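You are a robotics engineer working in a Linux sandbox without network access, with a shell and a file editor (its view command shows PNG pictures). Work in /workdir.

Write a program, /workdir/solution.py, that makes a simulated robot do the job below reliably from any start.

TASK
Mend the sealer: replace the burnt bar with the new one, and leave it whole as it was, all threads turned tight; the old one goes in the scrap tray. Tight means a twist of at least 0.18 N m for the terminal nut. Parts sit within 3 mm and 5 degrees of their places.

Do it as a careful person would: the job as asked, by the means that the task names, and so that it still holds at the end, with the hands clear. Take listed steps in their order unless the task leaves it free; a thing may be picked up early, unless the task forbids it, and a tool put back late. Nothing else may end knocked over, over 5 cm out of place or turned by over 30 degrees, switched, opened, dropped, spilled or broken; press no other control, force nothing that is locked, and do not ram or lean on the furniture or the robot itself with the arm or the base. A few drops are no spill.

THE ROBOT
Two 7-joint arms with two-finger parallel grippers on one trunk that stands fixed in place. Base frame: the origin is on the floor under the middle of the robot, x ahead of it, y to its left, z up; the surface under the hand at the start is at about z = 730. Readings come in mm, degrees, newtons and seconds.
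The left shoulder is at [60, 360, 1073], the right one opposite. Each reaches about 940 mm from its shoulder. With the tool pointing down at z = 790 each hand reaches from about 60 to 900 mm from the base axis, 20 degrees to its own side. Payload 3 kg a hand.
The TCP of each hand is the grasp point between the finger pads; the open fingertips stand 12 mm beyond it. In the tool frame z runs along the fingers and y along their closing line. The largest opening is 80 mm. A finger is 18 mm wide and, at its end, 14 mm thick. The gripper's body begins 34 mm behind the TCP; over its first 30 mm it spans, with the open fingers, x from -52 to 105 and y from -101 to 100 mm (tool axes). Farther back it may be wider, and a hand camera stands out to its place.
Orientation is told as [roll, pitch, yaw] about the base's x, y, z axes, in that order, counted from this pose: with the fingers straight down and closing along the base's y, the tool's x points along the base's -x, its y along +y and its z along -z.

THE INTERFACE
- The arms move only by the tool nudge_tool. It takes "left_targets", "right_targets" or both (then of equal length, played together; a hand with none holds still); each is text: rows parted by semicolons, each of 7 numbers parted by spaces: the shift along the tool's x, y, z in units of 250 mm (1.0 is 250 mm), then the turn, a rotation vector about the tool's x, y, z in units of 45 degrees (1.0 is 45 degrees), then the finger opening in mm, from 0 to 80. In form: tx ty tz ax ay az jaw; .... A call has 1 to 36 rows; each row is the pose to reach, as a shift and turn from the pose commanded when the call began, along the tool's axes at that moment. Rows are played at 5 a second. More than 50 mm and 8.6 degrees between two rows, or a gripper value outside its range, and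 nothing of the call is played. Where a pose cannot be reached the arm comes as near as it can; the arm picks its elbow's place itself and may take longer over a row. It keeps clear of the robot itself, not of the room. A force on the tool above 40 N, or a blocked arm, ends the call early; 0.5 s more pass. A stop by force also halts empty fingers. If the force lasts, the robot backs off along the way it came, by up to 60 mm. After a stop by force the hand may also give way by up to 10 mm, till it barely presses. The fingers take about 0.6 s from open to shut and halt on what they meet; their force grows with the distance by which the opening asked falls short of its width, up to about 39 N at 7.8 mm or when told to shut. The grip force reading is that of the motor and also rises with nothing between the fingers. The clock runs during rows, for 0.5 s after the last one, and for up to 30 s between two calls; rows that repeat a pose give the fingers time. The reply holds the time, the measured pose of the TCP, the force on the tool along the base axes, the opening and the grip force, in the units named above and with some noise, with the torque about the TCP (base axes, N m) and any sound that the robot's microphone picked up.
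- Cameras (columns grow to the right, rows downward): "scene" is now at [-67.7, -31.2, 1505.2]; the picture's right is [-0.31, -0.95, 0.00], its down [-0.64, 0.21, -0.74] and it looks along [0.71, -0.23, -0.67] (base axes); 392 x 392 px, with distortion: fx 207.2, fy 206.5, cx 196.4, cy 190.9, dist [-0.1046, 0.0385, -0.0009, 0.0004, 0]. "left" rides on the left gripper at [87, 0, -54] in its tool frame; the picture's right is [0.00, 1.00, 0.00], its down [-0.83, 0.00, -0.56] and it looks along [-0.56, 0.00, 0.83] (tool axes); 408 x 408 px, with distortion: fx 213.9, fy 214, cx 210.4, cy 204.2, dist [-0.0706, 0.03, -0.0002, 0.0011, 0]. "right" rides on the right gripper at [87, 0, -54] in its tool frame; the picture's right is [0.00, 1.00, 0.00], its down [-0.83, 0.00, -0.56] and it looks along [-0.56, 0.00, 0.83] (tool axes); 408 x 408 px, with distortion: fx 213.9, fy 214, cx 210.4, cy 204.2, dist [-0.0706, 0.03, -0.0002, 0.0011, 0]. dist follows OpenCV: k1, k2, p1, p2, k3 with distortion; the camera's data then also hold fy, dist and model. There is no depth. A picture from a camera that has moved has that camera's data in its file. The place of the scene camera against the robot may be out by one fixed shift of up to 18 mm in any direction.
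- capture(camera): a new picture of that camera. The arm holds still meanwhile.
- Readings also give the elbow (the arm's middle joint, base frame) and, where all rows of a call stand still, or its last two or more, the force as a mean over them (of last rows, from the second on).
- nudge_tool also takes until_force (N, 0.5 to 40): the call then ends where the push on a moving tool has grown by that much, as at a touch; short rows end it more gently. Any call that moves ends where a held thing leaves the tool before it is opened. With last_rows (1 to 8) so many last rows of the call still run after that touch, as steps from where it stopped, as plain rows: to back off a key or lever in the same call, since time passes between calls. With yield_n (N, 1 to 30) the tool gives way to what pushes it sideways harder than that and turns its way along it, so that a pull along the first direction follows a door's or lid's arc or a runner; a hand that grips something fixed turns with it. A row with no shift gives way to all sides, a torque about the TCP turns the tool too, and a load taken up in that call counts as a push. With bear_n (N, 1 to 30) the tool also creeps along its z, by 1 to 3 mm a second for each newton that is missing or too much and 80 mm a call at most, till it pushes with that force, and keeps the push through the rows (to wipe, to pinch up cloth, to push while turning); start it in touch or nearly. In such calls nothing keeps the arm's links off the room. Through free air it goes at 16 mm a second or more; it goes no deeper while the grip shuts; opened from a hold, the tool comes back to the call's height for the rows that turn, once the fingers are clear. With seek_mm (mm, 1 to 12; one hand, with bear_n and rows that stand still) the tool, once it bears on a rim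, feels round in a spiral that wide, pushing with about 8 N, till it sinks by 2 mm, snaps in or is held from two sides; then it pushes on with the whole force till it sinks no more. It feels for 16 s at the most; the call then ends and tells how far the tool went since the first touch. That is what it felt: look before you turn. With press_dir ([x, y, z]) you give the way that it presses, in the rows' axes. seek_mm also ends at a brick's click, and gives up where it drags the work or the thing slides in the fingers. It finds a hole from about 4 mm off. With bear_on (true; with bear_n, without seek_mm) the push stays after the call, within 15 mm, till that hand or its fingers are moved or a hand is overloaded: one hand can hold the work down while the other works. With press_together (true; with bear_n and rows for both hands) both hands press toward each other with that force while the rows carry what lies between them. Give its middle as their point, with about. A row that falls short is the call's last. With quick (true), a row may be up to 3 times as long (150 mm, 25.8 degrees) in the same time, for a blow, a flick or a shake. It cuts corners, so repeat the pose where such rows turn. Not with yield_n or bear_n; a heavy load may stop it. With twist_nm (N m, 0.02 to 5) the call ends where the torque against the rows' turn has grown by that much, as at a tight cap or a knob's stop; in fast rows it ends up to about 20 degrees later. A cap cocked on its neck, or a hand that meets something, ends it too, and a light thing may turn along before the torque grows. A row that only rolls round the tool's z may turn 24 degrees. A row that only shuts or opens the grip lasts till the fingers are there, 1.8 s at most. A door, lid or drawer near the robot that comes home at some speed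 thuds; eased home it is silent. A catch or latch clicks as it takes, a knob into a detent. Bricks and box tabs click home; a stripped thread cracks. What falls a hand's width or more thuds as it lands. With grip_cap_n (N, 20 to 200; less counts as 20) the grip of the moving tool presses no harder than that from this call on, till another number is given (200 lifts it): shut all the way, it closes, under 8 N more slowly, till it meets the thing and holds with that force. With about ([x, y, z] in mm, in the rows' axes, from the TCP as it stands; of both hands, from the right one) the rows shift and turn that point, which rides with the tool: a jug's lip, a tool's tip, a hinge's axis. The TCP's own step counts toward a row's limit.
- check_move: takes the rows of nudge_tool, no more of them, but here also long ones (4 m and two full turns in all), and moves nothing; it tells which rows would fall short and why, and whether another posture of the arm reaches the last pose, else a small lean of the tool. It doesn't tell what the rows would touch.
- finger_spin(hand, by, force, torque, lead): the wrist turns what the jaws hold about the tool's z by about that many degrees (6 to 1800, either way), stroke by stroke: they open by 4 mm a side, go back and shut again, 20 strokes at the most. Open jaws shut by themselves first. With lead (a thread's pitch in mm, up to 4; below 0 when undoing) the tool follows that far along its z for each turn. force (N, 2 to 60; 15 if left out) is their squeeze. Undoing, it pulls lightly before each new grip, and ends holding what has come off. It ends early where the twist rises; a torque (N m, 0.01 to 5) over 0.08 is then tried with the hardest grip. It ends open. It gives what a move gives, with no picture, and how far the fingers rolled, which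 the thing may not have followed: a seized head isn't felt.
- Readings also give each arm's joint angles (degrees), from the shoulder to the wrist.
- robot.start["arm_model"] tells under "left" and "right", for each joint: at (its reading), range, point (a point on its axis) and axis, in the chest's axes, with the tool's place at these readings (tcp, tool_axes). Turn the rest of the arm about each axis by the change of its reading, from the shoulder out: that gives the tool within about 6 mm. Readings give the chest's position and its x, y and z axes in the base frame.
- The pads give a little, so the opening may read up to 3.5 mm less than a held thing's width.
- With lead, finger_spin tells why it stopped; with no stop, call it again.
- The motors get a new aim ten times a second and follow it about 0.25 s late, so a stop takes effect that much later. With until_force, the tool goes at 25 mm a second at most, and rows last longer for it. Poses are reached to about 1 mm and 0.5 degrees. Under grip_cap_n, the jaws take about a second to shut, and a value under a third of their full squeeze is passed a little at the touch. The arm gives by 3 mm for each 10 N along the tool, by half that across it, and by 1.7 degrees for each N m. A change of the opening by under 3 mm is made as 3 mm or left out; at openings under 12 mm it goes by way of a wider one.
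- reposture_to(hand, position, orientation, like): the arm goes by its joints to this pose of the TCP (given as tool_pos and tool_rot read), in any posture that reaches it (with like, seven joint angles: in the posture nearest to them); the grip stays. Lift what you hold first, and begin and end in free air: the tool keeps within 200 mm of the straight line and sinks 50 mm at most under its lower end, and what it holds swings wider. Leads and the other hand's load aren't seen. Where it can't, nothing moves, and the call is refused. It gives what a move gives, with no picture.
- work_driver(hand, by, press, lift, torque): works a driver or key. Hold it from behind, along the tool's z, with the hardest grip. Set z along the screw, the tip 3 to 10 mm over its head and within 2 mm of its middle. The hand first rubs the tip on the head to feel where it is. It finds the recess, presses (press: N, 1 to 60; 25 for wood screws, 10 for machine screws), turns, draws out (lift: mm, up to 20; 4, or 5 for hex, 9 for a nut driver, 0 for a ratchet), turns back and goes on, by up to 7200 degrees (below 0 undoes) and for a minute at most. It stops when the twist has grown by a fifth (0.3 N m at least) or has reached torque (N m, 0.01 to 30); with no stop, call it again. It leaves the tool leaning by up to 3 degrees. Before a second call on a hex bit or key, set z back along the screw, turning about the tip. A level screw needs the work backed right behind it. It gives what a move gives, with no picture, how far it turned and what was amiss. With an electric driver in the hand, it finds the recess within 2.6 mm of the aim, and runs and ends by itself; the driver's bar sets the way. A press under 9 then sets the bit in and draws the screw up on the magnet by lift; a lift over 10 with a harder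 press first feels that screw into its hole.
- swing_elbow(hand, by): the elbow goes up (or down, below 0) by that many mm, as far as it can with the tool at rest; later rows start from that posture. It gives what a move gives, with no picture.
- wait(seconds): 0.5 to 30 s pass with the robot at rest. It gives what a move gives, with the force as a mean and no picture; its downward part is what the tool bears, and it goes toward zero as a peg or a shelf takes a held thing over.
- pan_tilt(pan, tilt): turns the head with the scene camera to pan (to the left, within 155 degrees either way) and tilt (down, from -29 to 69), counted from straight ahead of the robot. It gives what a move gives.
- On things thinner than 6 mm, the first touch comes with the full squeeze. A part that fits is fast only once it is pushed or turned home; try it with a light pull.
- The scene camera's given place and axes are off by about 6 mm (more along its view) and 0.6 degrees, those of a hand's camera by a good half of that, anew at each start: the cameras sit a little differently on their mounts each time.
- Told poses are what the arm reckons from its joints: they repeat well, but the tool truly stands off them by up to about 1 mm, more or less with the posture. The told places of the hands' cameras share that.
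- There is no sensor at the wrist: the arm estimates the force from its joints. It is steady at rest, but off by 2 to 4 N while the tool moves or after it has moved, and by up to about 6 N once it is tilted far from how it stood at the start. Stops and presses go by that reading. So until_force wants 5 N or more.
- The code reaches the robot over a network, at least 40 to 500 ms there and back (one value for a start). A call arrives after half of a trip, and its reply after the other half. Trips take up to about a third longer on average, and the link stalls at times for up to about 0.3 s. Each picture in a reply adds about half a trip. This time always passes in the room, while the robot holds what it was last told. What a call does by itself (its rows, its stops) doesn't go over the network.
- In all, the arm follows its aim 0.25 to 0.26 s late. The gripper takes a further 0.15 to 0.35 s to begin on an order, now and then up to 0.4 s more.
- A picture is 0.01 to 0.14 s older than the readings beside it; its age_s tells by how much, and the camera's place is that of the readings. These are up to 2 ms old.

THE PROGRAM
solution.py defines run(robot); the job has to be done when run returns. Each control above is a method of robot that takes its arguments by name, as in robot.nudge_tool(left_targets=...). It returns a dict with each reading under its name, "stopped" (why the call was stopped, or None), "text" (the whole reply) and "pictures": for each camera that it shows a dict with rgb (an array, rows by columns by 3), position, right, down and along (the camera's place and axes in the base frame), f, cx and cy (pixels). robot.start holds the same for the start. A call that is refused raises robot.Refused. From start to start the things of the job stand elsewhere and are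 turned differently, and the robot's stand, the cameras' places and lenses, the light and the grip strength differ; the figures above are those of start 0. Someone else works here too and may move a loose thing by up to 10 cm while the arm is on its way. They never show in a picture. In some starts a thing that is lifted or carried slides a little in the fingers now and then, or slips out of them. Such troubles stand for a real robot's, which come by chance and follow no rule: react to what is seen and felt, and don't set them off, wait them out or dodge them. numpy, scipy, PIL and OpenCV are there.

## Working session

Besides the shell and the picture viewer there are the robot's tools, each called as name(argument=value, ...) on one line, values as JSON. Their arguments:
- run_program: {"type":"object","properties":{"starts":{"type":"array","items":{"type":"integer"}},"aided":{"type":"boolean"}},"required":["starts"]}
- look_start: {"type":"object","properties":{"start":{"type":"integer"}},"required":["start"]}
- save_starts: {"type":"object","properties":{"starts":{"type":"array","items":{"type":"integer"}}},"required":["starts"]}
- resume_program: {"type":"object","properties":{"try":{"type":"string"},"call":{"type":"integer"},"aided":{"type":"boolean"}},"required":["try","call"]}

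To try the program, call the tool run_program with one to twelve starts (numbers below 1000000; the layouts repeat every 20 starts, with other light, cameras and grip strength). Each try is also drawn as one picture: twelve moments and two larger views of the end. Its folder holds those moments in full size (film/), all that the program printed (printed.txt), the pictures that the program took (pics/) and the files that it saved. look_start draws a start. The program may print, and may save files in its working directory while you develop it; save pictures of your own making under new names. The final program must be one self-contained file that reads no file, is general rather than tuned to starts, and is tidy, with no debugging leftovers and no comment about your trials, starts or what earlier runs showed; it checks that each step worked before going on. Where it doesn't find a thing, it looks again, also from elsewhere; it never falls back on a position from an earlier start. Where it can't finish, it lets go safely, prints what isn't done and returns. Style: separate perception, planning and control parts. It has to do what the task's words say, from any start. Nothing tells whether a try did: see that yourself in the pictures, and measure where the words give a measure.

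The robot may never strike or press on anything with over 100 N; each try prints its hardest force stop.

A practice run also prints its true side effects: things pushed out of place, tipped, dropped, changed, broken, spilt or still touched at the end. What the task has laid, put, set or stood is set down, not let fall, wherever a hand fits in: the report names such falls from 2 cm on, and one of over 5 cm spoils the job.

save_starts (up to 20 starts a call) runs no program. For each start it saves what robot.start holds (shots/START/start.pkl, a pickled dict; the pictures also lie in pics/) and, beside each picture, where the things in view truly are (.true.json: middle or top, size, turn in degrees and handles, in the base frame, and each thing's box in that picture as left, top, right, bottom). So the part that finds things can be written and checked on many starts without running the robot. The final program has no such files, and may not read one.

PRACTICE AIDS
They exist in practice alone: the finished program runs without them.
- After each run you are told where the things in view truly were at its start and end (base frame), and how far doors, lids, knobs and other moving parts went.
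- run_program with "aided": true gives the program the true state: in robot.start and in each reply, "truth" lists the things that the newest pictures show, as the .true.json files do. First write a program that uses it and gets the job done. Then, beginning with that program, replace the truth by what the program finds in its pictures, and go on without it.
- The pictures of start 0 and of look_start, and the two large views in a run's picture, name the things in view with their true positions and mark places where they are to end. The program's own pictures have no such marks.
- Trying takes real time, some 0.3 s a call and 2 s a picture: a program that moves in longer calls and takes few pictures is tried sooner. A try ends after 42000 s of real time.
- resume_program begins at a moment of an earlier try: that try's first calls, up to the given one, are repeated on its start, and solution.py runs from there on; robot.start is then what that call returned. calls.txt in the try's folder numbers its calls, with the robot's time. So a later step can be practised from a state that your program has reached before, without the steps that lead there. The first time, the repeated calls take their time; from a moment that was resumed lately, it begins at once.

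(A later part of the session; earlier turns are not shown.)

```bash
cd /workdir && ls && wc -l src/* dev/* && cat src/a_head.py src/b_perc.py
```

```text
__pycache__
dev
pics
runs
shots
solution.py
src
start0
v
  124 src/a_head.py
  200 src/b_perc.py
   83 src/c_find.py
  200 src/d_plan.py
  115 src/e_ctrl.py
  319 src/f_job.py
    5 dev/build.sh
   20 dev/common.py
   12 dev/data.py
   38 dev/lib0.py
   65 dev/lib1.py
   13 dev/mont.py
   58 dev/shim.py
 1252 total
"""Mend the bag sealer: take off both terminal nuts, lay the burnt bar in the scrap tray,
set the new bar on the studs and screw the nuts tight again.

Lengths are in mm, angles in degrees, forces in N. The right arm works, the left one stands aside.
The file has four parts: perception, planning, control, and the job itself.
"""
import itertools

import cv2
import numpy as np
from scipy import ndimage, optimize
from scipy.spatial.transform import Rotation

# Sizes of the parts. Heights on the sealer count from the table.
STUD_SPACING = 200.0
BODY_TOP, BED_TOP, STUD_TOP = 60.0, 64.0, 86.0
BED_LENGTH, BED_WIDTH = 240.0, 32.0
BAR_LENGTH, BAR_WIDTH, BAR_HEIGHT = 230.0, 24.0, 10.0
TAPE_LENGTH, TAPE_WIDTH = 170.0, 23.4
NUT_HEIGHT, NUT_WIDTH, RING_RADIUS = 15.0, 27.0, 8.85
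NUT_TOP = BED_TOP + BAR_HEIGHT + NUT_HEIGHT
TRAY_LENGTH, TRAY_WIDTH, TRAY_RIM, TRAY_FLOOR, TRAY_WALL = 270.0, 75.0, 22.0, 4.0, 3.0
REST_HEIGHT = 12.0
PITCH = 1.0
TABLE_ROUGHLY = 730.0

# The hand.
FINGERTIP = 12.0
CAMERA_LEAD = 87.0
NUT_OPENING, BAR_OPENING = 44.0, 40.0
NUT_GRIP_HEIGHT = 14.0
SHOULDER = np.array([60.0, -360.0])

UP = np.array([0.0, 0.0, 1.0])
FINGERS_DOWN = np.diag([-1.0, 1.0, -1.0])


class Failed(Exception):
    """A step did not work, and trying again did not help."""


def turn(vector):
    """Rotation matrix of a rotation vector in degrees."""
    return Rotation.from_rotvec(np.radians(vector)).as_matrix()


def turn_vector(matrix):
    return np.degrees(Rotation.from_matrix(matrix).as_rotvec())


def spin(yaw):
    return turn([0.0, 0.0, yaw])


def hand_axes(yaw, roll=0.0, pitch=0.0):
    """Tool axes with the fingers down, leant by roll and pitch and then turned by yaw."""
    return Rotation.from_euler('xyz', [roll, pitch, yaw], degrees=True).as_matrix() @ FINGERS_DOWN


def heading(vector):
    return float(np.degrees(np.arctan2(vector[1], vector[0])))


def wrap(angle, period=360.0, about=0.0):
    """The equal angle that lies nearest to `about`."""
    return (angle - about + period / 2) % period - period / 2 + about


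def unit(vector):
    return vector / np.linalg.norm(vector, axis=-1, keepdims=True)


def at_height(point, z):
    return np.array([point[0], point[1], z], float)


def apart(a, b):
    """Level distance of two points."""
    return float(np.hypot(a[0] - b[0], a[1] - b[1]))


class Pose:
    """A place and a set of axes (the columns of `axes`)."""

    def __init__(self, place, axes):
        self.place, self.axes = np.array(place, float), np.array(axes, float)

    def __matmul__(self, other):
        return Pose(self.to_outer(other.place), self.axes @ other.axes)

    def inverse(self):
        return Pose(-self.place @ self.axes, self.axes.T)

    def to_outer(self, points):
        return np.asarray(points, float) @ self.axes.T + self.place

    def to_inner(self, points):
        return (np.asarray(points, float) - self.place) @ self.axes

    def varied(self, change):
        """Shifted along and turned about its own axes by the six numbers of `change`."""
        return self @ Pose(change[:3], turn(change[3:6]))

    def shifted(self, shift):
        return Pose(self.place + shift, self.axes)

    def raised(self, rise):
        return self.shifted(rise * UP)

    @property
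    def yaw(self):
        return heading(self.axes[:, 0])

    @property
    def tilt(self):
        return float(np.degrees(np.arccos(np.clip(self.axes[2, 2], -1, 1))))


NO_CHANGE = Pose(np.zeros(3), np.eye(3))


def mean_pose(poses):
    return Pose(np.mean([pose.place for pose in poses], 0),
                Rotation.from_matrix([pose.axes for pose in poses]).mean().as_matrix())


# ============================================================================ perception

def white_balanced(rgb):
    """The picture as floats, scaled so that its commonest tint (the table's) is grey."""
    image = rgb.astype(np.float32)
    pixels = cv2.GaussianBlur(image, (0, 0), 1.5)[::4, ::4].reshape(-1, 3) + 4
    pixels = pixels[(pixels.min(1) > 20) & (pixels.max(1) < 250)]
    tints, grey = np.log(pixels / pixels[:, 1:2]), np.zeros(3)
    for spread in (0.5, 0.35, 0.25, 0.2):
        near = np.linalg.norm(tints - grey, axis=1) < spread
        if near.sum() > 50:
            grey = np.median(tints[near], axis=0)
    return image / np.exp(grey).astype(np.float32)


def camera_pose(picture):
    axes = np.array([picture['right'], picture['down'], picture['along']], float).T
    return Pose(picture['position'], Rotation.from_matrix(axes).as_matrix())


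class View:
    """A picture, its colour maps, and the camera that took it."""

    def __init__(self, picture, correction=NO_CHANGE, tool=None, opening=80.0):
        self.told = camera_pose(picture)
        self.camera = self.told @ correction
        self.tool = tool
        self.focal = np.array([picture['f'], picture.get('fy', picture['f'])], float)
        self.centre = np.array([picture['cx'], picture['cy']], float)
        self.distortion = np.array(picture.get('dist', np.zeros(5)), float)
        colour = white_balanced(np.asarray(picture['rgb']))
        red, green, blue = np.moveaxis(colour, 2, 0)
        logs = np.log(cv2.GaussianBlur(colour, (0, 0), 0.8) + 4)
        self.maps = {
            'warm': red - blue, 'unblue': np.minimum(red - blue, 0), 'ruddy': red - green,
            'yellow': logs[..., 1] - logs[..., 2], 'red': logs[..., 0] - logs[..., 1],
            'blue': logs[..., 2] - logs[..., 0], 'light': logs.mean(2),
            'clear': self._clear_of_hand(colour.shape[:2], opening)}

    def _clear_of_hand(self, shape, opening):
        clear = np.ones(shape, np.float32)
        if self.tool is not None:
            gap = opening / 2
            for side in (-1, 1):
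                finger = [(x, side * y, z) for x in (-12, 12) for y, z in
                          ((gap, 14), (gap + 17, 14), (gap, -14), (gap + 5, -40), (gap + 45, -40))]
                hull = cv2.convexHull(self.project(self.tool.to_outer(finger)).astype(np.int32))
                cv2.fillConvexPoly(clear, hull, 0)
            clear[int(self.project(self.tool.to_outer([[30.0, 0.0, -34.0]]))[0, 1]):] = 0
        return clear

    def project(self, points, camera=None):
        local = (camera or self.camera).to_inner(points)
        x, y = np.moveaxis(np.clip(local[..., :2] / np.maximum(local[..., 2:], 1e-3), -9, 9), -1, 0)
        k1, k2, p1, p2, k3 = self.distortion
        r2 = x * x + y * y
        radial = 1 + r2 * (k1 + r2 * (k2 + r2 * k3))
        bent = np.stack([x * radial + 2 * p1 * x * y + p2 * (r2 + 2 * x * x),
                         y * radial + 2 * p2 * x * y + p1 * (r2 + 2 * y * y)], -1)
        return bent * self.focal + self.centre

    def pick(self, name, pixels, outside=0.0):
        pixels = np.asarray(pixels, float)
        return ndimage.map_coordinates(self.maps[name], [pixels[..., 1], pixels[..., 0]], order=1, cval=outside)

    def at(self, name, points):
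        """A map's values where the given points of the room show; NaN where they don't."""
        pixels = self.project(points)
        return np.where(self.pick('clear', pixels) > 0.99, self.pick(name, pixels), np.nan)


class TopView:
    """A picture as it falls on the level plane at height z."""

    def __init__(self, view, z, around, reach, cell=2.0):
        steps = np.arange(-reach, reach + cell / 2, cell)
        self.view, self.cell = view, cell
        self.points = np.stack(np.meshgrid(around[0] + steps, around[1] + steps, [z], indexing='ij'), -1)[:, :, 0]
        self.pixels = view.project(self.points)
        self.seen = view.pick('clear', self.pixels) > 0.99

    def __getitem__(self, name):
        return self.view.pick(name, self.pixels) * self.seen

    def offsets(self, reach):
        steps = np.arange(-int(reach / self.cell), int(reach / self.cell) + 1) * self.cell
        return np.meshgrid(steps, steps, indexing='ij')

    def response(self, values, inside, outside):
        """Mean of the values under one stencil less their mean under another."""
        stencil = inside / inside.sum() - outside / max(outside.sum(), 1)
        return cv2.filter2D(values.astype(np.float32), -1, stencil.astype(np.float32), borderType=cv2.BORDER_CONSTANT)

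    def best_box(self, values, length, width, yaws=range(0, 180, 4), margin=10.0):
        """Pose and score of the box that holds most of the values and has least of them round it."""
        x, y = self.offsets(length / 2 + width / 2 + margin)
        best = (-np.inf, None)
        for yaw in yaws:
            c, s = np.cos(np.radians(yaw)), np.sin(np.radians(yaw))
            beyond = np.maximum(abs(x * c + y * s) - length / 2, abs(y * c - x * s) - width / 2)
            score = self.response(values, beyond <= 0, (beyond > 0) & (beyond < margin))
            peak = np.unravel_index(np.argmax(score), score.shape)
            if score[peak] > best[0]:
                best = (float(score[peak]), Pose(self.points[peak], spin(yaw)))
        return best


def ramp(values, low, high):
    return np.clip((values - low) / (high - low), 0, 1)


def ring_outline(radius=RING_RADIUS):
    angles = np.radians(np.arange(0, 360, 10))
    outward = np.stack([np.cos(angles), np.sin(angles), 0 * angles], 1)
    return lambda eye: (outward * radius, outward)


def box_outline(length, width, depth=0.0, corner=2.0):
    """The silhouette of a box whose top is centred on the origin, seen from `eye`."""
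    def outline(eye):
        points, outward = [], []
        for axis, half, span, count in ((0, length / 2, width, 12), (1, width / 2, length, 40)):
            for out in (np.eye(3)[axis], -np.eye(3)[axis]):
                run = np.linspace(corner - span / 2, span / 2 - corner, count)[:, None] * np.cross(UP, out)
                points.append(out * half + run - UP * depth * (eye @ out > half))
                outward.append(np.tile(out, (count, 1)))
        return np.vstack(points), np.vstack(outward)
    return outline


class Edges:
    """Where a colour map falls most steeply near each point of an outline."""

    def __init__(self, view, name, outline, pose, reach):
        points, outward = outline(pose.to_inner(view.camera.place))
        pixels = view.project(pose.to_outer(points))
        along = unit(view.project(pose.to_outer(points + 0.2 * np.cross(UP, outward))) - pixels + 1e-9)
        across = along[:, ::-1] * [1, -1]
        across *= np.sign(((view.project(pose.to_outer(points + 0.2 * outward)) - pixels) * across).sum(1))[:, None]
        steps = np.arange(-reach - 2, reach + 2.1, 0.5)
        line = pixels[:, None] + steps[:, None] * across[:, None]
        visible = view.pick('clear', line).min(1) > 0.99
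        profile = np.mean([view.pick(name, line + k * along[:, None]) for k in (-1, 0, 1)], 0)
        fall = -ndimage.gaussian_filter1d(profile, 2.0, axis=1, order=1, mode='nearest')[:, 3:-3]
        rows, peak = np.arange(len(points)), 1 + fall[:, 1:-1].argmax(1)
        before, here, after = (fall[rows, peak + k] for k in (-1, 0, 1))
        found = visible & (here >= before) & (here >= after) & (here > 0.6)
        offset = steps[3:-3][peak] + 0.25 * (before - after) / np.minimum(before - 2 * here + after, -1e-6)
        self.view, self.expected = view, int(visible.sum())
        self.points, self.outward, self.across = points[found], outward[found], across[found]
        self.pixels = (pixels + offset[:, None] * across)[found]

    def misfit(self, pose, camera=None, growth=0.0):
        pixels = self.view.project(pose.to_outer(self.points + growth * self.outward), camera)
        return ((pixels - self.pixels) * self.across).sum(1)


def solve(misfit, slack, start=None, noise=0.4):
    """Robust least squares of pixel misfits. `slack` is how far each unknown may be from zero."""
    slack = np.asarray(slack, float)
    values = np.zeros(len(slack)) if start is None else start.copy()
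    free = np.flatnonzero(slack)
    for tolerance in (4.0, 2.0, 1.0, 0.8, 0.8):
        base = misfit(values)
        slopes = np.stack([(misfit(values + 0.01 * np.eye(len(slack))[k]) - base) / 0.01 for k in free], 1)
        weights = 1 / (1 + (base / tolerance) ** 2) / noise ** 2
        normal = slopes.T * weights @ slopes + np.diag(slack[free] ** -2)
        values[free] -= np.linalg.solve(normal, slopes.T * weights @ base + values[free] / slack[free] ** 2)
    return values


def fit_outline(views, name, outline, guess, slack, reaches=(7, 4, 2)):
    """Move a pose till its outline lies on the pictures' edges. Gives it with the share that fits."""
    change = np.zeros(7)
    for reach in reaches:
        edges = [Edges(view, name, outline, guess.varied(change), reach) for view in views]

        def misfit(values):
            return np.concatenate([each.misfit(guess.varied(values), growth=values[6]) for each in edges])
        change = solve(misfit, slack, change)
    expected = max(sum(each.expected for each in edges), 20)
    return guess.varied(change), float((abs(misfit(change)) < 1.0).sum() / expected)


def find_rings(view, z, around, reach):
    """Centres of the nuts' brass rings that show on the plane at height z, clearest first."""
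    top = TopView(view, z, around, reach, cell=1.5)
    brass = ramp(top['yellow'], 0.3, 0.8) * ramp(top['red'], 0.8, 0.55)
    radius = np.hypot(*top.offsets(17))
    score = top.response(brass, radius < RING_RADIUS, (radius > RING_RADIUS + 2) & (radius < 15))
    peaks = (score == ndimage.maximum_filter(score, 15)) & (score > 0.3)
    return top.points[peaks][np.argsort(-score[peaks])]


def fit_ring(views, centre, height_slack=0.0):
    pose, share = fit_outline(views, 'warm', ring_outline(), Pose(centre, np.eye(3)),
                              [5, 5, height_slack, 0, 0, 0, 0.3])
    return pose.place, share
```

```bash
cd /workdir && cat src/c_find.py src/d_plan.py
```

```text
def calibrate(sightings, centres):
    """Adjust the hand camera's mount and the nuts' centres together, so that all sightings agree.

    A sighting is the number of a nut and the edges of its ring in one picture. Gives the correction
    of the mount, the centres, and the share of the edges that fit.
    """
    def moved(values, k):
        return centres[k] + [values[7 + 2 * k], values[8 + 2 * k], 0]

    def misfit(values):
        return np.concatenate([edges.misfit(Pose(moved(values, k), np.eye(3)), edges.view.told.varied(values), values[6])
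                               for k, edges in sightings])
    slack = [5, 5, 8, 0.5, 0.5, 0.5, 0.3] + [20] * 2 * len(centres)
    values = solve(misfit, slack, solve(misfit, slack))
    return NO_CHANGE.varied(values), [moved(values, k) for k in range(len(centres))], np.mean(abs(misfit(values)) < 1)


def sight_ring(view, near):
    """The edges of the brass ring that shows nearest to a point, or None."""
    for centre in sorted(find_rings(view, near[2], near, 45), key=lambda centre: apart(centre, near)):
        centre, share = fit_ring([view], centre, height_slack=6)
        if share > 0.7:
            return Edges(view, 'warm', ring_outline(), Pose(centre, np.eye(3)), 2)
    return None


def sealer_between(inner, outer):
    """The sealer's frame: on the middle of its bed, x from the hinge toward the free end."""
    return Pose((inner + outer) / 2 - (NUT_TOP - BED_TOP) * UP, spin(heading(outer - inner)))


def find_blue(view, table, around, reach):
    """Middle of the biggest blue thing of a sealer's size, or None."""
    top = TopView(view, table + BODY_TOP / 2, around, reach, cell=4.0)
    score, pose = top.best_box(ramp(top['blue'], 0.3, 0.7), 330, 100, range(0, 180, 15), margin=30)
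    return pose.place if score > 0.2 else None


def find_sealer_by_nuts(view, table, around):
    """The sealer's frame from two rings at the studs' spacing that have its blue body under them."""
    flanks = [(x, y, -4) for x in range(-100, 101, 20) for y in (-30, 30)]
    hinge = [(x, y, -4) for x in (-145, -160, -175) for y in (-30, 30)]
    best = (0.8, None)
    for inner, outer in itertools.permutations(find_rings(view, table + NUT_TOP, around, 320), 2):
        if abs(apart(inner, outer) - STUD_SPACING) < 14:
            frame = sealer_between(inner, outer)
            score = sum(np.mean(view.at('blue', frame.to_outer(points)) > 0.5) for points in (flanks, hinge))
            best = max(best, (score, frame), key=lambda pair: pair[0])
    return best[1]


def fit_bed(views, guess, reaches=(7, 4, 2)):
    return fit_outline(views, 'unblue', box_outline(BED_LENGTH, BED_WIDTH, BED_TOP - BODY_TOP), guess,
                       [4, 4, 0, 0, 0, 2, 0.5], reaches)


def find_tray(view, table, around, reach):
    """The scrap tray's frame, on the middle of its rim, or None."""
    top = TopView(view, table + TRAY_RIM / 2, around, reach, cell=3.0)
    score, guess = top.best_box(ramp(top['red'], 0.5, 0.9), TRAY_LENGTH, TRAY_WIDTH + 8, margin=15)
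    if score < 0.45:
        return None
    pose, share = fit_outline([view], 'ruddy', box_outline(TRAY_LENGTH, TRAY_WIDTH, TRAY_RIM, corner=10),
                              guess.raised(TRAY_RIM / 2), [10, 10, 0, 0, 0, 4, 1], (10, 5, 3))
    return pose if share > 0.5 else None


def fit_tape(views, guess, slack, reaches=(7, 4, 2)):
    return fit_outline(views, 'warm', box_outline(TAPE_LENGTH, TAPE_WIDTH), guess, slack, reaches)


def find_new_bar(view, z, around, reach):
    """The new bar's frame, on the middle of its taped face, or None."""
    top = TopView(view, z, around, reach)
    light = top['light'] - np.median(top['light'][top.seen]) if top.seen.any() else top['light']
    tan = ramp(top['yellow'], 0.2, 0.45) * ramp(top['red'], 0.55, 0.4) * ramp(light, -0.6, 0.0)
    score, guess = top.best_box(tan, TAPE_LENGTH, BAR_WIDTH, range(0, 180, 3))
    if score < 0.3:
        return None
    pose, share = fit_tape([view], guess, [8, 8, 0, 0, 0, 3, 0.3])
    return pose if share > 0.6 else None


# ============================================================================ planning

def yaw_range(place):
    """The yaws that the right wrist can take over a place."""
    bearing = heading(place[:2] - SHOULDER)
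    return bearing - 113, bearing + 195


def hand_at(place, yaw, roll=0.0, pitch=0.0):
    return Pose(place, hand_axes(yaw, roll, pitch))


def hand_angles(tool):
    """Yaw, roll and pitch of a tool pose, the yaw counted the way the wrist winds."""
    roll, pitch, yaw = Rotation.from_matrix(tool.axes @ FINGERS_DOWN).as_euler('xyz', degrees=True)
    return np.array([wrap(yaw, about=np.mean(yaw_range(tool.place))), roll, pitch])


def line(start, goal, step, angle_step):
    """Evenly spaced tool poses from just after `start` to `goal`."""
    first, last = hand_angles(start), hand_angles(goal)
    count = int(np.ceil(max(np.linalg.norm(goal.place - start.place) / step,
                            np.linalg.norm(last - first) / angle_step, 1) - 1e-6))
    return [hand_at(start.place + t * (goal.place - start.place), *(first + t * (last - first)))
            for t in np.linspace(0, 1, count + 1)[1:]]


def box_surface(low, high, spacing):
    steps = [np.linspace(a, b, int(np.ceil((b - a) / spacing)) + 1) for a, b in zip(low, high)]
    grid = np.stack(np.meshgrid(*steps, indexing='ij'), -1).reshape(-1, 3)
    return grid[(np.isclose(grid, low) | np.isclose(grid, high)).any(1)]


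HAND_BODY = np.vstack([box_surface((-35, -103, -100), (35, 103, -34), 9),
                       box_surface((-52, -45, -110), (108, 45, -34), 12),
                       box_surface((-60, -60, -330), (60, 60, -100), 24)])
BAR_SHAPE = box_surface((-BAR_LENGTH / 2, -BAR_WIDTH / 2, -BAR_HEIGHT), (BAR_LENGTH / 2, BAR_WIDTH / 2, 0), 8)
NUT_SHAPE = box_surface((-14, -14, -NUT_HEIGHT), (14, 14, 0), 8)


def finger_points(opening):
    pad = box_surface((-9, opening / 2, -12), (9, opening / 2 + 14, FINGERTIP), 6)
    link = box_surface((-11, opening / 2 + 4, -34), (11, opening / 2 + 24, -20), 8)
    finger = np.vstack([pad, link])
    return np.vstack([finger, finger * [1, -1, 1]])


def box(frame, low, high):
    low, high = np.array(low, float), np.array(high, float)
    return frame @ Pose((low + high) / 2, np.eye(3)), (high - low) / 2


def distance_to(boxes, points):
    """Each point's distance from the nearest box; below zero inside one."""
    nearest = np.full(points.shape[:-1], np.inf)
    for frame, half in boxes:
        beyond = abs(frame.to_inner(points)) - half
        nearest = np.minimum(nearest, np.linalg.norm(np.maximum(beyond, 0), axis=-1) + np.minimum(beyond.max(-1), 0))
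    return nearest


class Bench:
    """What is known of the things on the table, and the room that they leave."""

    def __init__(self):
        self.table = TABLE_ROUGHLY
        self.sealer = self.tray = self.rest = None
        self.bar_on_sealer = True
        self.nut_on_stud = [True, True]
        self.loose_bars = {}
        self.loose_nuts = {}
        self.clutter = []

    def stud(self, k, height=NUT_TOP):
        """A point on the axis of the inner (0) or outer (1) stud, so high over the table."""
        return self.sealer.to_outer([(k - 0.5) * STUD_SPACING, 0, height - BED_TOP])

    @property
    def front(self):
        """The level direction from the sealer toward the robot."""
        side = self.sealer.axes[:, 1]
        return -side * np.sign(side @ self.sealer.place)

    def boxes(self, without=()):
        boxes = {}
        if self.sealer:
            frame, bar = self.sealer, BAR_HEIGHT * self.bar_on_sealer
            press_arm = frame @ Pose([-175, 0, 40], turn([0, -10, 0]))
            boxes['sealer'] = [box(frame, (-202, -42, -BED_TOP), (130, 42, -4)),
                               box(frame, (-110, -49, -50), (-70, 49, -18)),
                               box(frame, (-120, -16, -4), (120, 16, 0)), box(frame, (-115, -12, 0), (115, 12, bar)),
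                               box(frame, (-202, -24, -4), (-154, 24, 52)), box(press_arm, (-25, -20, 0), (20, 20, 270))]
            for k, x in enumerate((-STUD_SPACING / 2, STUD_SPACING / 2)):
                radius, top = (14, NUT_TOP) if self.nut_on_stud[k] else (3, STUD_TOP)
                boxes['sealer'].append(box(frame, (x - radius, -radius, 0), (x + radius, radius, top - BED_TOP)))
        if self.tray:
            x, y, z, wall = TRAY_LENGTH / 2, TRAY_WIDTH / 2, -TRAY_RIM, TRAY_WALL
            boxes['tray'] = [box(self.tray, low, high) for low, high in (
                ((-x, -y, z), (x, y, z + TRAY_FLOOR)), ((-x, -y, z), (wall - x, y, 0)), ((x - wall, -y, z), (x, y, 0)),
                ((-x, -y, z), (x, wall - y, 0)), ((-x, y - wall, z), (x, y, 0)))]
        if self.rest:
            boxes['rest'] = [box(self.rest, (-80, -8, -REST_HEIGHT), (80, 8, 0))] + [
                box(self.rest, (x - 10, -23, -REST_HEIGHT), (x + 10, 23, 0)) for x in (-70, 70)]
        for name, frame in self.loose_bars.items():
            boxes[name] = [box(frame, BAR_SHAPE.min(0), BAR_SHAPE.max(0))]
        for name, frame in self.loose_nuts.items():
            boxes[name] = [box(frame, NUT_SHAPE.min(0), NUT_SHAPE.max(0))]
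        boxes['clutter'] = self.clutter
        return [each for name, group in boxes.items() if name not in without for each in group]

    def room(self, tools, points, without=()):
        """The least distance that points fixed to the tool keep from all things at these poses."""
        boxes, least = self.boxes(without), np.inf
        for tool in tools:
            spots = tool.to_outer(points)
            least = min(least, distance_to(boxes, spots).min(), spots[:, 2].min() - self.table)
        return least

    def route(self, start, goal, points, margin=9.0):
        """Corner poses of the shortest way over and round all things, or None."""
        margin = min(margin, self.room([start, goal], points) - 0.5)
        low, back = max(start.place[2], goal.place[2]), self.front if self.sealer else -np.eye(3)[0]
        ways = [[goal]]
        for rise, out, late in itertools.product((0, 15, 35, 60, 100, 150), (0, 50, 110, 190), (0, 1)):
            first, last = (Pose(at_height(end.place, low + rise), end.axes) for end in (start, goal))
            corner = Pose((last if late else first).place + out * back, (first if late else last).axes)
            ways.append([first, last, goal] if not out else
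                        [first, first.shifted(out * back), corner, last.shifted(out * back), last, goal])

        def length(way):
            return sum(np.linalg.norm(b.place - a.place) for a, b in zip([start] + way, way))
        for way in sorted(ways, key=length):
            poses = (pose for a, b in zip([start] + way, way) for pose in line(a, b, 10, 6))
            if all(self.room([pose], points) >= margin for pose in poses):
                return way
        return None

    def free_spots(self, near, reach=330.0):
        """Places on the open table in front of the sealer, nearest first."""
        along, front = self.sealer.axes[:, 0], self.front
        spots = [at_height(self.sealer.place + a * along + f * front, self.table)
                 for a in np.arange(-200, 201, 10) for f in np.arange(90, reach + 1, 10)]
        return sorted((spot for spot in spots if spot[0] > 340), key=lambda spot: apart(spot, near))

    def nut_parking(self, name, near):
        """Place and hand yaw to put a nut down where nothing crowds it."""
        boxes, yaw = self.boxes(without=[name]), heading(-self.front)
        for gap in (48, 38):
            for spot in self.free_spots(near):
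                if (distance_to(boxes, spot + 5 * UP) > gap
                        and self.room([hand_at(spot + NUT_GRIP_HEIGHT * UP, yaw)], HAND_BODY, [name]) > 12):
                    return spot, yaw
        raise Failed('no free place for a nut')

    def bar_parking(self, name, near):
        """Frame for a bar that lies on the open table, where an upright hand can take it."""
        boxes = self.boxes(without=[name])
        for gap in (35, 25):
            for spot in self.free_spots(near):
                frame = Pose(spot + BAR_HEIGHT * UP, self.sealer.axes)
                if (distance_to(boxes, frame.to_outer(BAR_SHAPE)).min() > gap
                        and self.room([frame @ hand_at(3 * UP, 0)], HAND_BODY, [name]) > 8):
                    return frame
        raise Failed('no free place for a bar')

    def bar_grip(self, name, bar):
        """The most upright and central grip on a loose bar that has room, or None."""
        choices = itertools.product((0, -3, 3, -6, 6, -9, 9, -13, 13, -18, 18), (0, -10, 10, -20, 20, -32, 32, -45, 45),
                                    (1.0, 3.5, 6.0))
        for roll, offset, height in sorted(choices, key=lambda c: abs(c[0]) + 0.3 * abs(c[1]) + 1.4 * c[2]):
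            tool = bar @ hand_at([offset, 0, height], 0, roll)
            way = [tool, tool.raised(15), tool.raised(40)]
            if self.room(way, HAND_BODY, [name]) > 4 and self.room(way, finger_points(BAR_OPENING), [name]) > 1.2:
                return tool
        return None

    def tray_release(self, in_hand):
        """The most upright hand pose that lays the held bar on the tray's floor and has room, or None."""
        tray = Pose(self.tray.place, spin(wrap(self.tray.yaw, 180, self.sealer.yaw)))
        choices = itertools.product((0, -4, 4, -8, 8, -12, 12, -16, 16, -20, 20, -25, 25), (0, -10, 10), (0, -4, 4))
        for roll, along, across in sorted(choices, key=lambda c: abs(c[0]) + 0.4 * abs(c[1]) + abs(c[2])):
            bar = tray @ Pose([along, across, 0], turn([roll, 0, 0]))
            tool = bar @ in_hand.inverse()
            lowest = min(bar.to_outer(BAR_SHAPE)[:, 2].min(), tool.to_outer(finger_points(BAR_WIDTH))[:, 2].min())
            tool = tool.raised(self.table + TRAY_FLOOR - lowest)
            way = [tool.raised(rise) for rise in (4, 15, 40)]
            if self.room(way, HAND_BODY, ['old bar']) > 7 and self.room(way, finger_points(BAR_WIDTH), ['old bar']) > 3:
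                return tool
        return None

    def stroke_range(self, k):
        """The yaws between which the hand can swing over a stud: the press arm hems in the inner one."""
        facing = heading(-self.front)
        if k == 1:
            return facing - 60, facing + 60
        lowest, highest = yaw_range(self.stud(k))
        toward_hinge = wrap(self.sealer.yaw + 180, about=facing)
        return max(lowest, toward_hinge - 22), min(highest, toward_hinge + 38)
```

```bash
cd /workdir && cat src/e_ctrl.py src/f_job.py
```

```text
# ============================================================================ control

class Slipped(Exception):
    """The held part has left the fingers."""


class Arm:
    """One arm: its readings, and moves to poses given in the base frame."""

    def __init__(self, robot, side):
        self.robot, self.side, self.reply = robot, side, robot.start
        self.aim, self.opening = self.pose, 80.0
        self.holding = False

    def read(self, name):
        return self.reply[f'{self.side}_{name}']

    @property
    def pose(self):
        roll, pitch, yaw = self.read('tool_rot')
        return hand_at(self.read('tool_pos'), yaw, roll, pitch)

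    @property
    def width(self):
        return self.read('width')

    def note(self, reply):
        self.reply = reply
        if self.holding and (self.width < 8 or 'left the tool' in (reply['stopped'] or '')):
            self.holding = False
            raise Slipped

    def play(self, rows, **options):
        """Play rows of (tool pose, opening). Tells whether they ran to their end."""
        for first in range(0, len(rows), 36):
            part, back = rows[first:first + 36], self.aim.inverse()
            steps = [(back @ pose, opening) for pose, opening in part]
            text = '; '.join(' '.join(f'{value:.5f}' for value in (*step.place / 250, *turn_vector(step.axes) / 45, opening))
                             for step, opening in steps)
            self.reply = reply = self.robot.nudge_tool(**{f'{self.side}_targets': text}, **options)
            self._follow([self.aim] + [pose for pose, _ in part], reply['stopped'])
            self.opening = part[-1][1]
            self.note(reply)
            if reply['stopped']:
                return False
        return True

    def _follow(self, path, stopped):
        """Keep track of the commanded pose. After a stop it lies on the path, as far as the tool got."""
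        def gap(pose):
            step = pose.inverse() @ now
            return np.concatenate([step.place, turn_vector(step.axes)])
        now = self.pose
        self.aim = path[-1]
        if stopped:
            self.aim = min((pose for a, b in zip(path, path[1:]) for pose in [a] + line(a, b, 0.2, 0.5)),
                           key=lambda pose: np.linalg.norm(gap(pose)))
        error = gap(self.aim)
        if np.linalg.norm(error[:3]) > 4 or np.linalg.norm(error[3:]) > 2.5:
            self.aim = now
        elif not stopped and np.linalg.norm(self.read('force')) < 4:
            self.aim = self.aim.varied(0.4 * error)

    def move(self, *corners, opening=None, step=35.0, **options):
        opening = self.opening if opening is None else opening
        poses = [pose for a, b in zip((self.aim,) + corners, corners) for pose in line(a, b, step, 8.0)]
        return self.play([(pose, opening) for pose in poses], **options)

    def set_opening(self, opening):
        self.holding = False
        self.play([(self.aim, opening)] * 2)

    def grip(self, least, most):
        """Shut the fingers. Tells whether they hold something of the expected width."""
        self.set_opening(0.0)
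        self.holding = least < self.width < most
        return self.holding

    def settle(self, goal, tolerance=0.3, tries=5):
        """Go to a pose and trim until the measured place agrees with it."""
        self.move(goal, step=6.0)
        for _ in range(tries):
            if apart(self.pose.place, goal.place) < tolerance:
                break
            self.move(goal)

    def lower(self, goal, step=1.0, force=6.0):
        """Go to a pose in short steps. Tells whether a touch ended the move."""
        return not self.move(goal, step=step, until_force=force)

    def rest(self, seconds=0.5):
        self.note(self.robot.wait(seconds=seconds))

    def strokes(self, centre, yaws, count, sense, feed, **options):
        """Turn a nut by gripping, swinging, opening and swinging back. Sense 1 undoes; feed is mm a stroke."""
        start, end = yaws if sense > 0 else yaws[::-1]
        rows, now = [], self.aim
        for k in range(count):
            ready = hand_at(centre + k * feed * UP, start)
            rows += [(now, 35.0)] + [(pose, 35.0) for pose in line(Pose(ready.place, now.axes), ready, 1, 23)]
            now = hand_at(ready.place + feed * UP, end)
            rows += [(ready, 0.0)] + [(pose, 0.0) for pose in line(ready, now, 1, 23)]
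        self.holding = False
        return self.play(rows, **options)

    def tighten(self, centre, yaws, limit):
        """One slow stroke that ends where the twist has grown by the limit. Gives the twist it ended with."""
        self.strokes(centre, (yaws[1], yaws[1]), 1, -1, 0.0)
        idle, end = self.read('ft_torque')[2], hand_at(self.aim.place, yaws[0])
        ran = self.play([(pose, 0.0) for pose in line(self.aim, end, 1, 5)], twist_nm=limit)
        twist = self.read('ft_torque')[2] - idle
        print('  tighten', ran, round(yaws[1] - hand_angles(self.pose)[0], 1), idle, round(twist, 2), self.width)
        return 0.0 if ran else twist


# ============================================================================ the job

NUT_NAMES = ('inner nut', 'outer nut')
TOOL_TO_PART = Pose(np.zeros(3), FINGERS_DOWN)


class Job:
    def __init__(self, robot):
        self.robot, self.arm, self.bench = robot, Arm(robot, 'right'), Bench()
        self.correction, self.mounts = NO_CHANGE, []
        self.load = None

    # ---- moving and looking

    def outline(self):
        points = [HAND_BODY, finger_points(max(self.arm.width, self.arm.opening))]
        if self.arm.holding:
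            points.append(self.load[1].to_outer(BAR_SHAPE if 'bar' in self.load[0] else NUT_SHAPE))
        return np.vstack(points)

    def travel(self, goal, opening=None):
        if opening is not None:
            self.arm.opening = opening
        way = self.bench.route(self.arm.aim, goal, self.outline())
        if way is None:
            raise Failed('no free way for the hand')
        if not self.arm.move(*way, step=25.0 if self.arm.holding else 35.0):
            raise Failed('the hand met something on its way')

    def look(self, stand=None, opening=None):
        if stand is not None:
            self.travel(stand, opening)
        picture = self.robot.capture(camera='right')['pictures']['right']
        told = camera_pose(picture)
        self.mounts.append(self.arm.pose.inverse() @ told)
        return View(picture, self.correction, told @ mean_pose(self.mounts).inverse(), self.arm.width)

    def over_sealer(self, along, height, yaw):
        """A hand pose over the sealer's middle line; yaw 0 faces it from the front."""
        bench = self.bench
        return hand_at(bench.sealer.to_outer([along, 0, height - BED_TOP]), heading(-bench.front) + yaw)

    # ---- getting to know the bench

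    def find_sealer(self):
        left = Arm(self.robot, 'left')
        left.move(Pose([420, 330, 1080], left.aim.axes))
        scene = View(self.robot.capture(camera='scene')['pictures']['scene'])
        blue = find_blue(scene, self.bench.table, (620, -100), 450)
        stands = [(x, y) for x in (450, 380) for y in (-180, -330, -30)]
        if blue is not None:
            stands = [(blue[0] - back, blue[1] + aside) for back, aside in ((175, 10), (175, 60), (220, -30))] + stands
        for x, y in stands:
            view = self.look(hand_at((x, y, self.bench.table + 300), 0), 80.0)
            self.bench.sealer = find_sealer_by_nuts(view, self.bench.table, (x + 150, y))
            if self.bench.sealer:
                return view
        raise Failed('the sealer with its two nuts was not found')

    def calibrate(self):
        """Look at the nuts from several sides and touch one: gives the camera's mount and the sealer's frame."""
        bench, sightings = self.bench, []

        def sight(along, rise, yaw, *nuts):
            view = self.look(self.over_sealer(along, NUT_TOP + rise, yaw), 60.0)
            sightings.extend((k, edges) for k in nuts for edges in [sight_ring(view, bench.stud(k))] if edges)

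        def adjust(least):
            if len(sightings) < least:
                raise Failed('the nuts were not seen well enough')
            self.correction, centres, share = calibrate(sightings, [bench.stud(0), bench.stud(1)])
            bench.sealer = sealer_between(*centres)
            print('  calibrated', len(sightings), round(share, 2), round(apart(*centres), 2), self.correction.place.round(1), bench.sealer.place.round(2), round(bench.sealer.yaw, 2))

        sight(0, 80, 0, 0, 1)
        adjust(2)
        sight(100, 35, 0, 1)
        sight(-13, 45, 90, 0)
        sight(100, 35, 90, 1)
        adjust(4)
        self.arm.set_opening(0.0)
        self.arm.move(self.over_sealer(100, NUT_TOP + FINGERTIP + 10, 90), step=8.0, until_force=8)
        if not self.arm.lower(self.over_sealer(100, NUT_TOP + FINGERTIP - 10, 90)):
            raise Failed('the nut was not felt where it was seen')
        rise = self.arm.pose.place[2] - FINGERTIP - bench.stud(1)[2]
        print('  touch', rise)
        bench.table, bench.sealer = bench.table + rise, bench.sealer.raised(rise)
        self.arm.move(self.arm.aim.raised(10))
        self.arm.set_opening(60.0)
        sight(100, 5, 90, 1)
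        sight(100, 5, -30, 1)
        sight(13, 45, -80, 1)
        sight(-100, 5, -75, 0)
        adjust(6)

    def survey(self, view):
        bench = self.bench
        view.camera = view.told @ self.correction
        middle = bench.sealer.place + 170 * bench.front
        bench.tray = find_tray(view, bench.table, middle, 380)
        bar = find_new_bar(view, bench.table + REST_HEIGHT + BAR_HEIGHT, middle, 330)
        bench.loose_bars['new bar'], bench.rest = bar, bar.raised(-BAR_HEIGHT)

    def measure_sealer(self):
        bench = self.bench
        views = [self.look(self.over_sealer(along, BED_TOP + 62, yaw)) for along, yaw in ((25, -85), (-25, 90))]
        frame, share = fit_bed(views, bench.sealer)
        print('  sealer', (frame.place - bench.sealer.place).round(2), round(frame.yaw - bench.sealer.yaw, 2), frame.place.round(2), round(share, 2))
        bench.sealer = frame

    # ---- nuts

    def nut_in_hand(self, guess):
        view = self.look()
        rough = view.tool @ guess
        centre, share = fit_ring([view], rough.place, height_slack=3)
        in_hand = Pose(view.tool.to_inner(centre), FINGERS_DOWN)
        print('  nut in hand', guess.place.round(2), in_hand.place.round(2), round(share, 2), 'fixed z', view.tool.to_inner(fit_ring([view], rough.place)[0]).round(2))
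        return in_hand

    def unscrew(self, k):
        arm, bench = self.arm, self.bench
        yaws = bench.stroke_range(k)
        span = yaws[1] - yaws[0]
        centre = bench.stud(k, NUT_TOP - 0.5)
        self.travel(hand_at(centre + 5 * UP, yaws[0]), NUT_OPENING)
        arm.settle(hand_at(centre, yaws[0]))
        count, feed = int(np.ceil(6.3 * 360 / span)), PITCH * span / 360
        if not arm.strokes(centre, yaws, count, 1, feed):
            raise Failed('the nut would not turn')
        top = bench.stud(k, NUT_TOP + 6)
        arm.set_opening(35.0)
        arm.settle(hand_at(top - 1.5 * UP, np.mean(yaws) if k else yaws[1]))
        if not arm.grip(24, 30):
            raise Failed('the nut was missed')
        self.load = (NUT_NAMES[k], Pose(arm.pose.to_inner(top), FINGERS_DOWN))
        self.nut_in_hand(self.load[1])
        if arm.lower(arm.aim.raised(12), step=2.0):
            raise Failed('the nut is not off')
        bench.nut_on_stud[k] = False

    def park_nut(self):
        arm, bench, (name, in_hand) = self.arm, self.bench, self.load
        spot, yaw = bench.nut_parking(name, arm.aim.place)
        down = Pose(spot + NUT_HEIGHT * UP, spin(yaw)) @ in_hand.inverse()
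        self.travel(down.raised(12))
        arm.lower(down.raised(-4), step=1.5)
        print('  parked at', (arm.pose @ in_hand).place.round(1), 'table', round(bench.table, 1))
        bench.loose_nuts[name] = Pose(spot + NUT_HEIGHT * UP, spin(yaw))
        arm.set_opening(NUT_OPENING)
        arm.move(arm.aim.raised(28))

    def fetch_nut(self, name):
        arm, bench = self.arm, self.bench
        nut = bench.loose_nuts[name]
        view = self.look(hand_at(nut.place + 25 * UP, nut.yaw), NUT_OPENING)
        centre, share = fit_ring([view], find_rings(view, nut.place[2], nut.place, 40)[0])
        print('  nut at', centre.round(2), round(share, 2))
        arm.lower(hand_at(centre, nut.yaw), step=5.0, force=8)
        arm.settle(hand_at(at_height(centre, bench.table + NUT_GRIP_HEIGHT), nut.yaw))
        if not arm.grip(24, 30):
            raise Failed('the nut was missed')
        del bench.loose_nuts[name]
        self.load = (name, self.nut_in_hand(Pose(arm.pose.to_inner(centre), FINGERS_DOWN)))
        arm.move(arm.aim.raised(12))

    def set_nut_on_stud(self, k):
        arm, bench = self.arm, self.bench
        yaws = bench.stroke_range(k)
        yaw = np.mean(yaws) if k else yaws[1]
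        on_tip = Pose(bench.stud(k, STUD_TOP + NUT_HEIGHT), spin(yaw))
        self.travel(on_tip.raised(8) @ self.load[1].inverse())
        in_hand = self.nut_in_hand(self.load[1])
        for dx, dy in ((0, 0), (0, 0), (1, 0), (-1, 0), (0, 1), (0, -1), (1, 1), (-1, -1), (1, -1), (-1, 1), (2, 0), (-2, 0)):
            goal = on_tip.varied([dx, dy, 0, 0, 0, 0]) @ in_hand.inverse()
            arm.settle(goal.raised(2))
            before = on_tip.to_inner((arm.pose @ in_hand).place)
            arm.lower(goal.raised(-9))
            reached = on_tip.to_inner((arm.pose @ in_hand).place)
            print('  peck', dx, dy, before.round(2), reached.round(2), arm.read('force'))
            if reached[2] < -3.5:
                bench.nut_on_stud[k] = True
                return
            arm.move(goal.raised(3))
        raise Failed('the nut did not go on')

    def nut_height(self, k):
        """The centre of the ring of the nut that is between the fingers on a stud."""
        centre, share = fit_ring([self.look()], self.arm.pose.place, height_slack=3)
        print('  nut top', (centre - self.bench.stud(k)).round(2), round(share, 2))
        return centre

    def screw_down(self, k):
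        arm, bench = self.arm, self.bench
        yaws = bench.stroke_range(k)
        span, seat = yaws[1] - yaws[0], bench.stud(k)[2]
        feed = PITCH * span / 360
        for _ in range(8):
            top = self.nut_height(k)
            count = int(min(top[2] - seat - 0.6, 2.5) / feed)
            if count < 1:
                break
            arm.strokes(top - 0.5 * UP, yaws, count, -1, -feed)
        centre, firm = at_height(top, seat), 0
        for _ in range(int(1.8 / feed)):
            twist = arm.tighten(centre, yaws, 0.36)
            firm = firm + 1 if twist > 0.27 else 0
            if firm == 2:
                break
        self.nut_height(k)
        arm.set_opening(NUT_OPENING)
        arm.move(arm.aim.raised(25))

    # ---- bars

    def bar_in_hand(self, guess):
        view = self.look()
        frame, share = fit_tape([view], view.tool @ guess, [4, 1, 3, 3, 4, 1, 0.3], (12, 6, 3, 2))
        in_hand = view.tool.inverse() @ frame
        print('  bar in hand', guess.place.round(2), in_hand.place.round(2), turn_vector(FINGERS_DOWN @ in_hand.axes).round(2), round(share, 2))
        return in_hand

    def lift_old_bar(self):
        arm, bench = self.arm, self.bench
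        bar = bench.sealer.raised(BAR_HEIGHT)
        tool = bar @ hand_at(3.8 * UP, 0)
        self.look(tool.raised(25), BAR_OPENING)
        arm.lower(tool.raised(2), step=5.0, force=8)
        arm.settle(tool)
        if not arm.grip(21, 26):
            raise Failed('the burnt bar was missed')
        self.load = ('old bar', arm.pose.inverse() @ bar)
        if arm.lower(tool.raised(31), step=3.0, force=10):
            raise Failed('the burnt bar is stuck')
        bench.bar_on_sealer = False

    def lay_in_tray(self):
        arm, bench = self.arm, self.bench
        tool = bench.tray_release(self.load[1])
        print('  tray release', tool.place.round(1), hand_angles(tool).round(1))
        self.look(tool.raised(32))
        touched = arm.lower(tool.raised(-3), step=2.0)
        print('  laid', touched, (arm.pose.place - tool.place).round(1))
        bench.loose_bars['old bar'] = arm.pose @ self.load[1]
        arm.set_opening(31.0)
        arm.move(tool.raised(40))

    def fetch_bar(self, name):
        arm, bench = self.arm, self.bench
        bar = bench.loose_bars[name]
        bar = Pose(bar.place, spin(wrap(bar.yaw, 180, bench.sealer.yaw)))
        view = self.look(bench.bar_grip(name, bar).raised(40), BAR_OPENING)
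        bar, share = fit_tape([view], bar, [4, 4, 1, 0, 0, 2, 0.3], (12, 6, 3, 2))
        tool = bench.bar_grip(name, bar)
        print('  bar at', bar.place.round(1), round(bar.yaw, 1), round(share, 2), 'grip', bar.to_inner(tool.place).round(1), hand_angles(tool).round(1))
        arm.move(tool.raised(35))
        arm.lower(tool, step=5.0, force=8)
        if not arm.grip(21, 28):
            raise Failed('the bar was missed')
        del bench.loose_bars[name]
        self.load = (name, arm.pose.inverse() @ bar)
        arm.move(arm.aim.raised(12))
        self.load = (name, self.bar_in_hand(self.load[1]))

    def seat_new_bar(self):
        arm, bench = self.arm, self.bench
        seat = bench.sealer.raised(BAR_HEIGHT)
        depth = STUD_TOP - BED_TOP
        self.travel(seat.raised(depth + 8) @ self.load[1].inverse())
        for dx, dy in ((0, 0), (0, 0), (1, 0), (-1, 0), (0, 1), (0, -1)):
            in_hand = self.bar_in_hand(self.load[1])
            self.load = (self.load[0], in_hand)
            goal = seat.varied([dx, dy, 0, 0, 0, 0]) @ in_hand.inverse()
            arm.settle(goal.raised(depth + 2))
            before = seat.inverse() @ arm.pose @ in_hand
            touched = arm.lower(goal.raised(depth - 4))
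            now = seat.inverse() @ arm.pose @ in_hand
            print('  try', dx, dy, before.place.round(2), round(before.yaw, 2), touched, now.place.round(2), round(now.yaw, 2), arm.read('force'))
            if not touched:
                after = self.bar_in_hand(in_hand)
                if abs((after.inverse() @ in_hand).tilt) < 1.0:
                    break
            arm.move(goal.raised(depth + 6))
        else:
            raise Failed('the new bar did not go on the studs')
        arm.lower(goal.raised(-2), step=1.5)
        print('  seated', (seat.inverse() @ arm.pose @ in_hand).place.round(2))
        arm.set_opening(BAR_OPENING)
        bench.bar_on_sealer = True
        arm.move(arm.aim.raised(30))
        view = self.look()
        frame, share = fit_tape([view], seat, [2, 2, 3, 0, 2, 1, 0.3])
        print('  lies', (seat.inverse() @ frame).place.round(2), round(frame.tilt, 2), round(share, 2))

    def do(self):
        view = self.find_sealer()
        self.calibrate()
        self.survey(view)
        for k in (0, 1):
            self.unscrew(k)
            self.park_nut()
        self.measure_sealer()
        self.lift_old_bar()
        self.lay_in_tray()
        self.measure_sealer()
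        self.fetch_bar('new bar')
        self.seat_new_bar()
        for k in (1, 0):
            self.measure_sealer()
            self.fetch_nut(NUT_NAMES[k])
            self.set_nut_on_stud(k)
            self.screw_down(k)
        self.travel(hand_at(self.bench.sealer.place + 200 * self.bench.front + 200 * UP, 0))


def run(robot):
    Job(robot).do()
```

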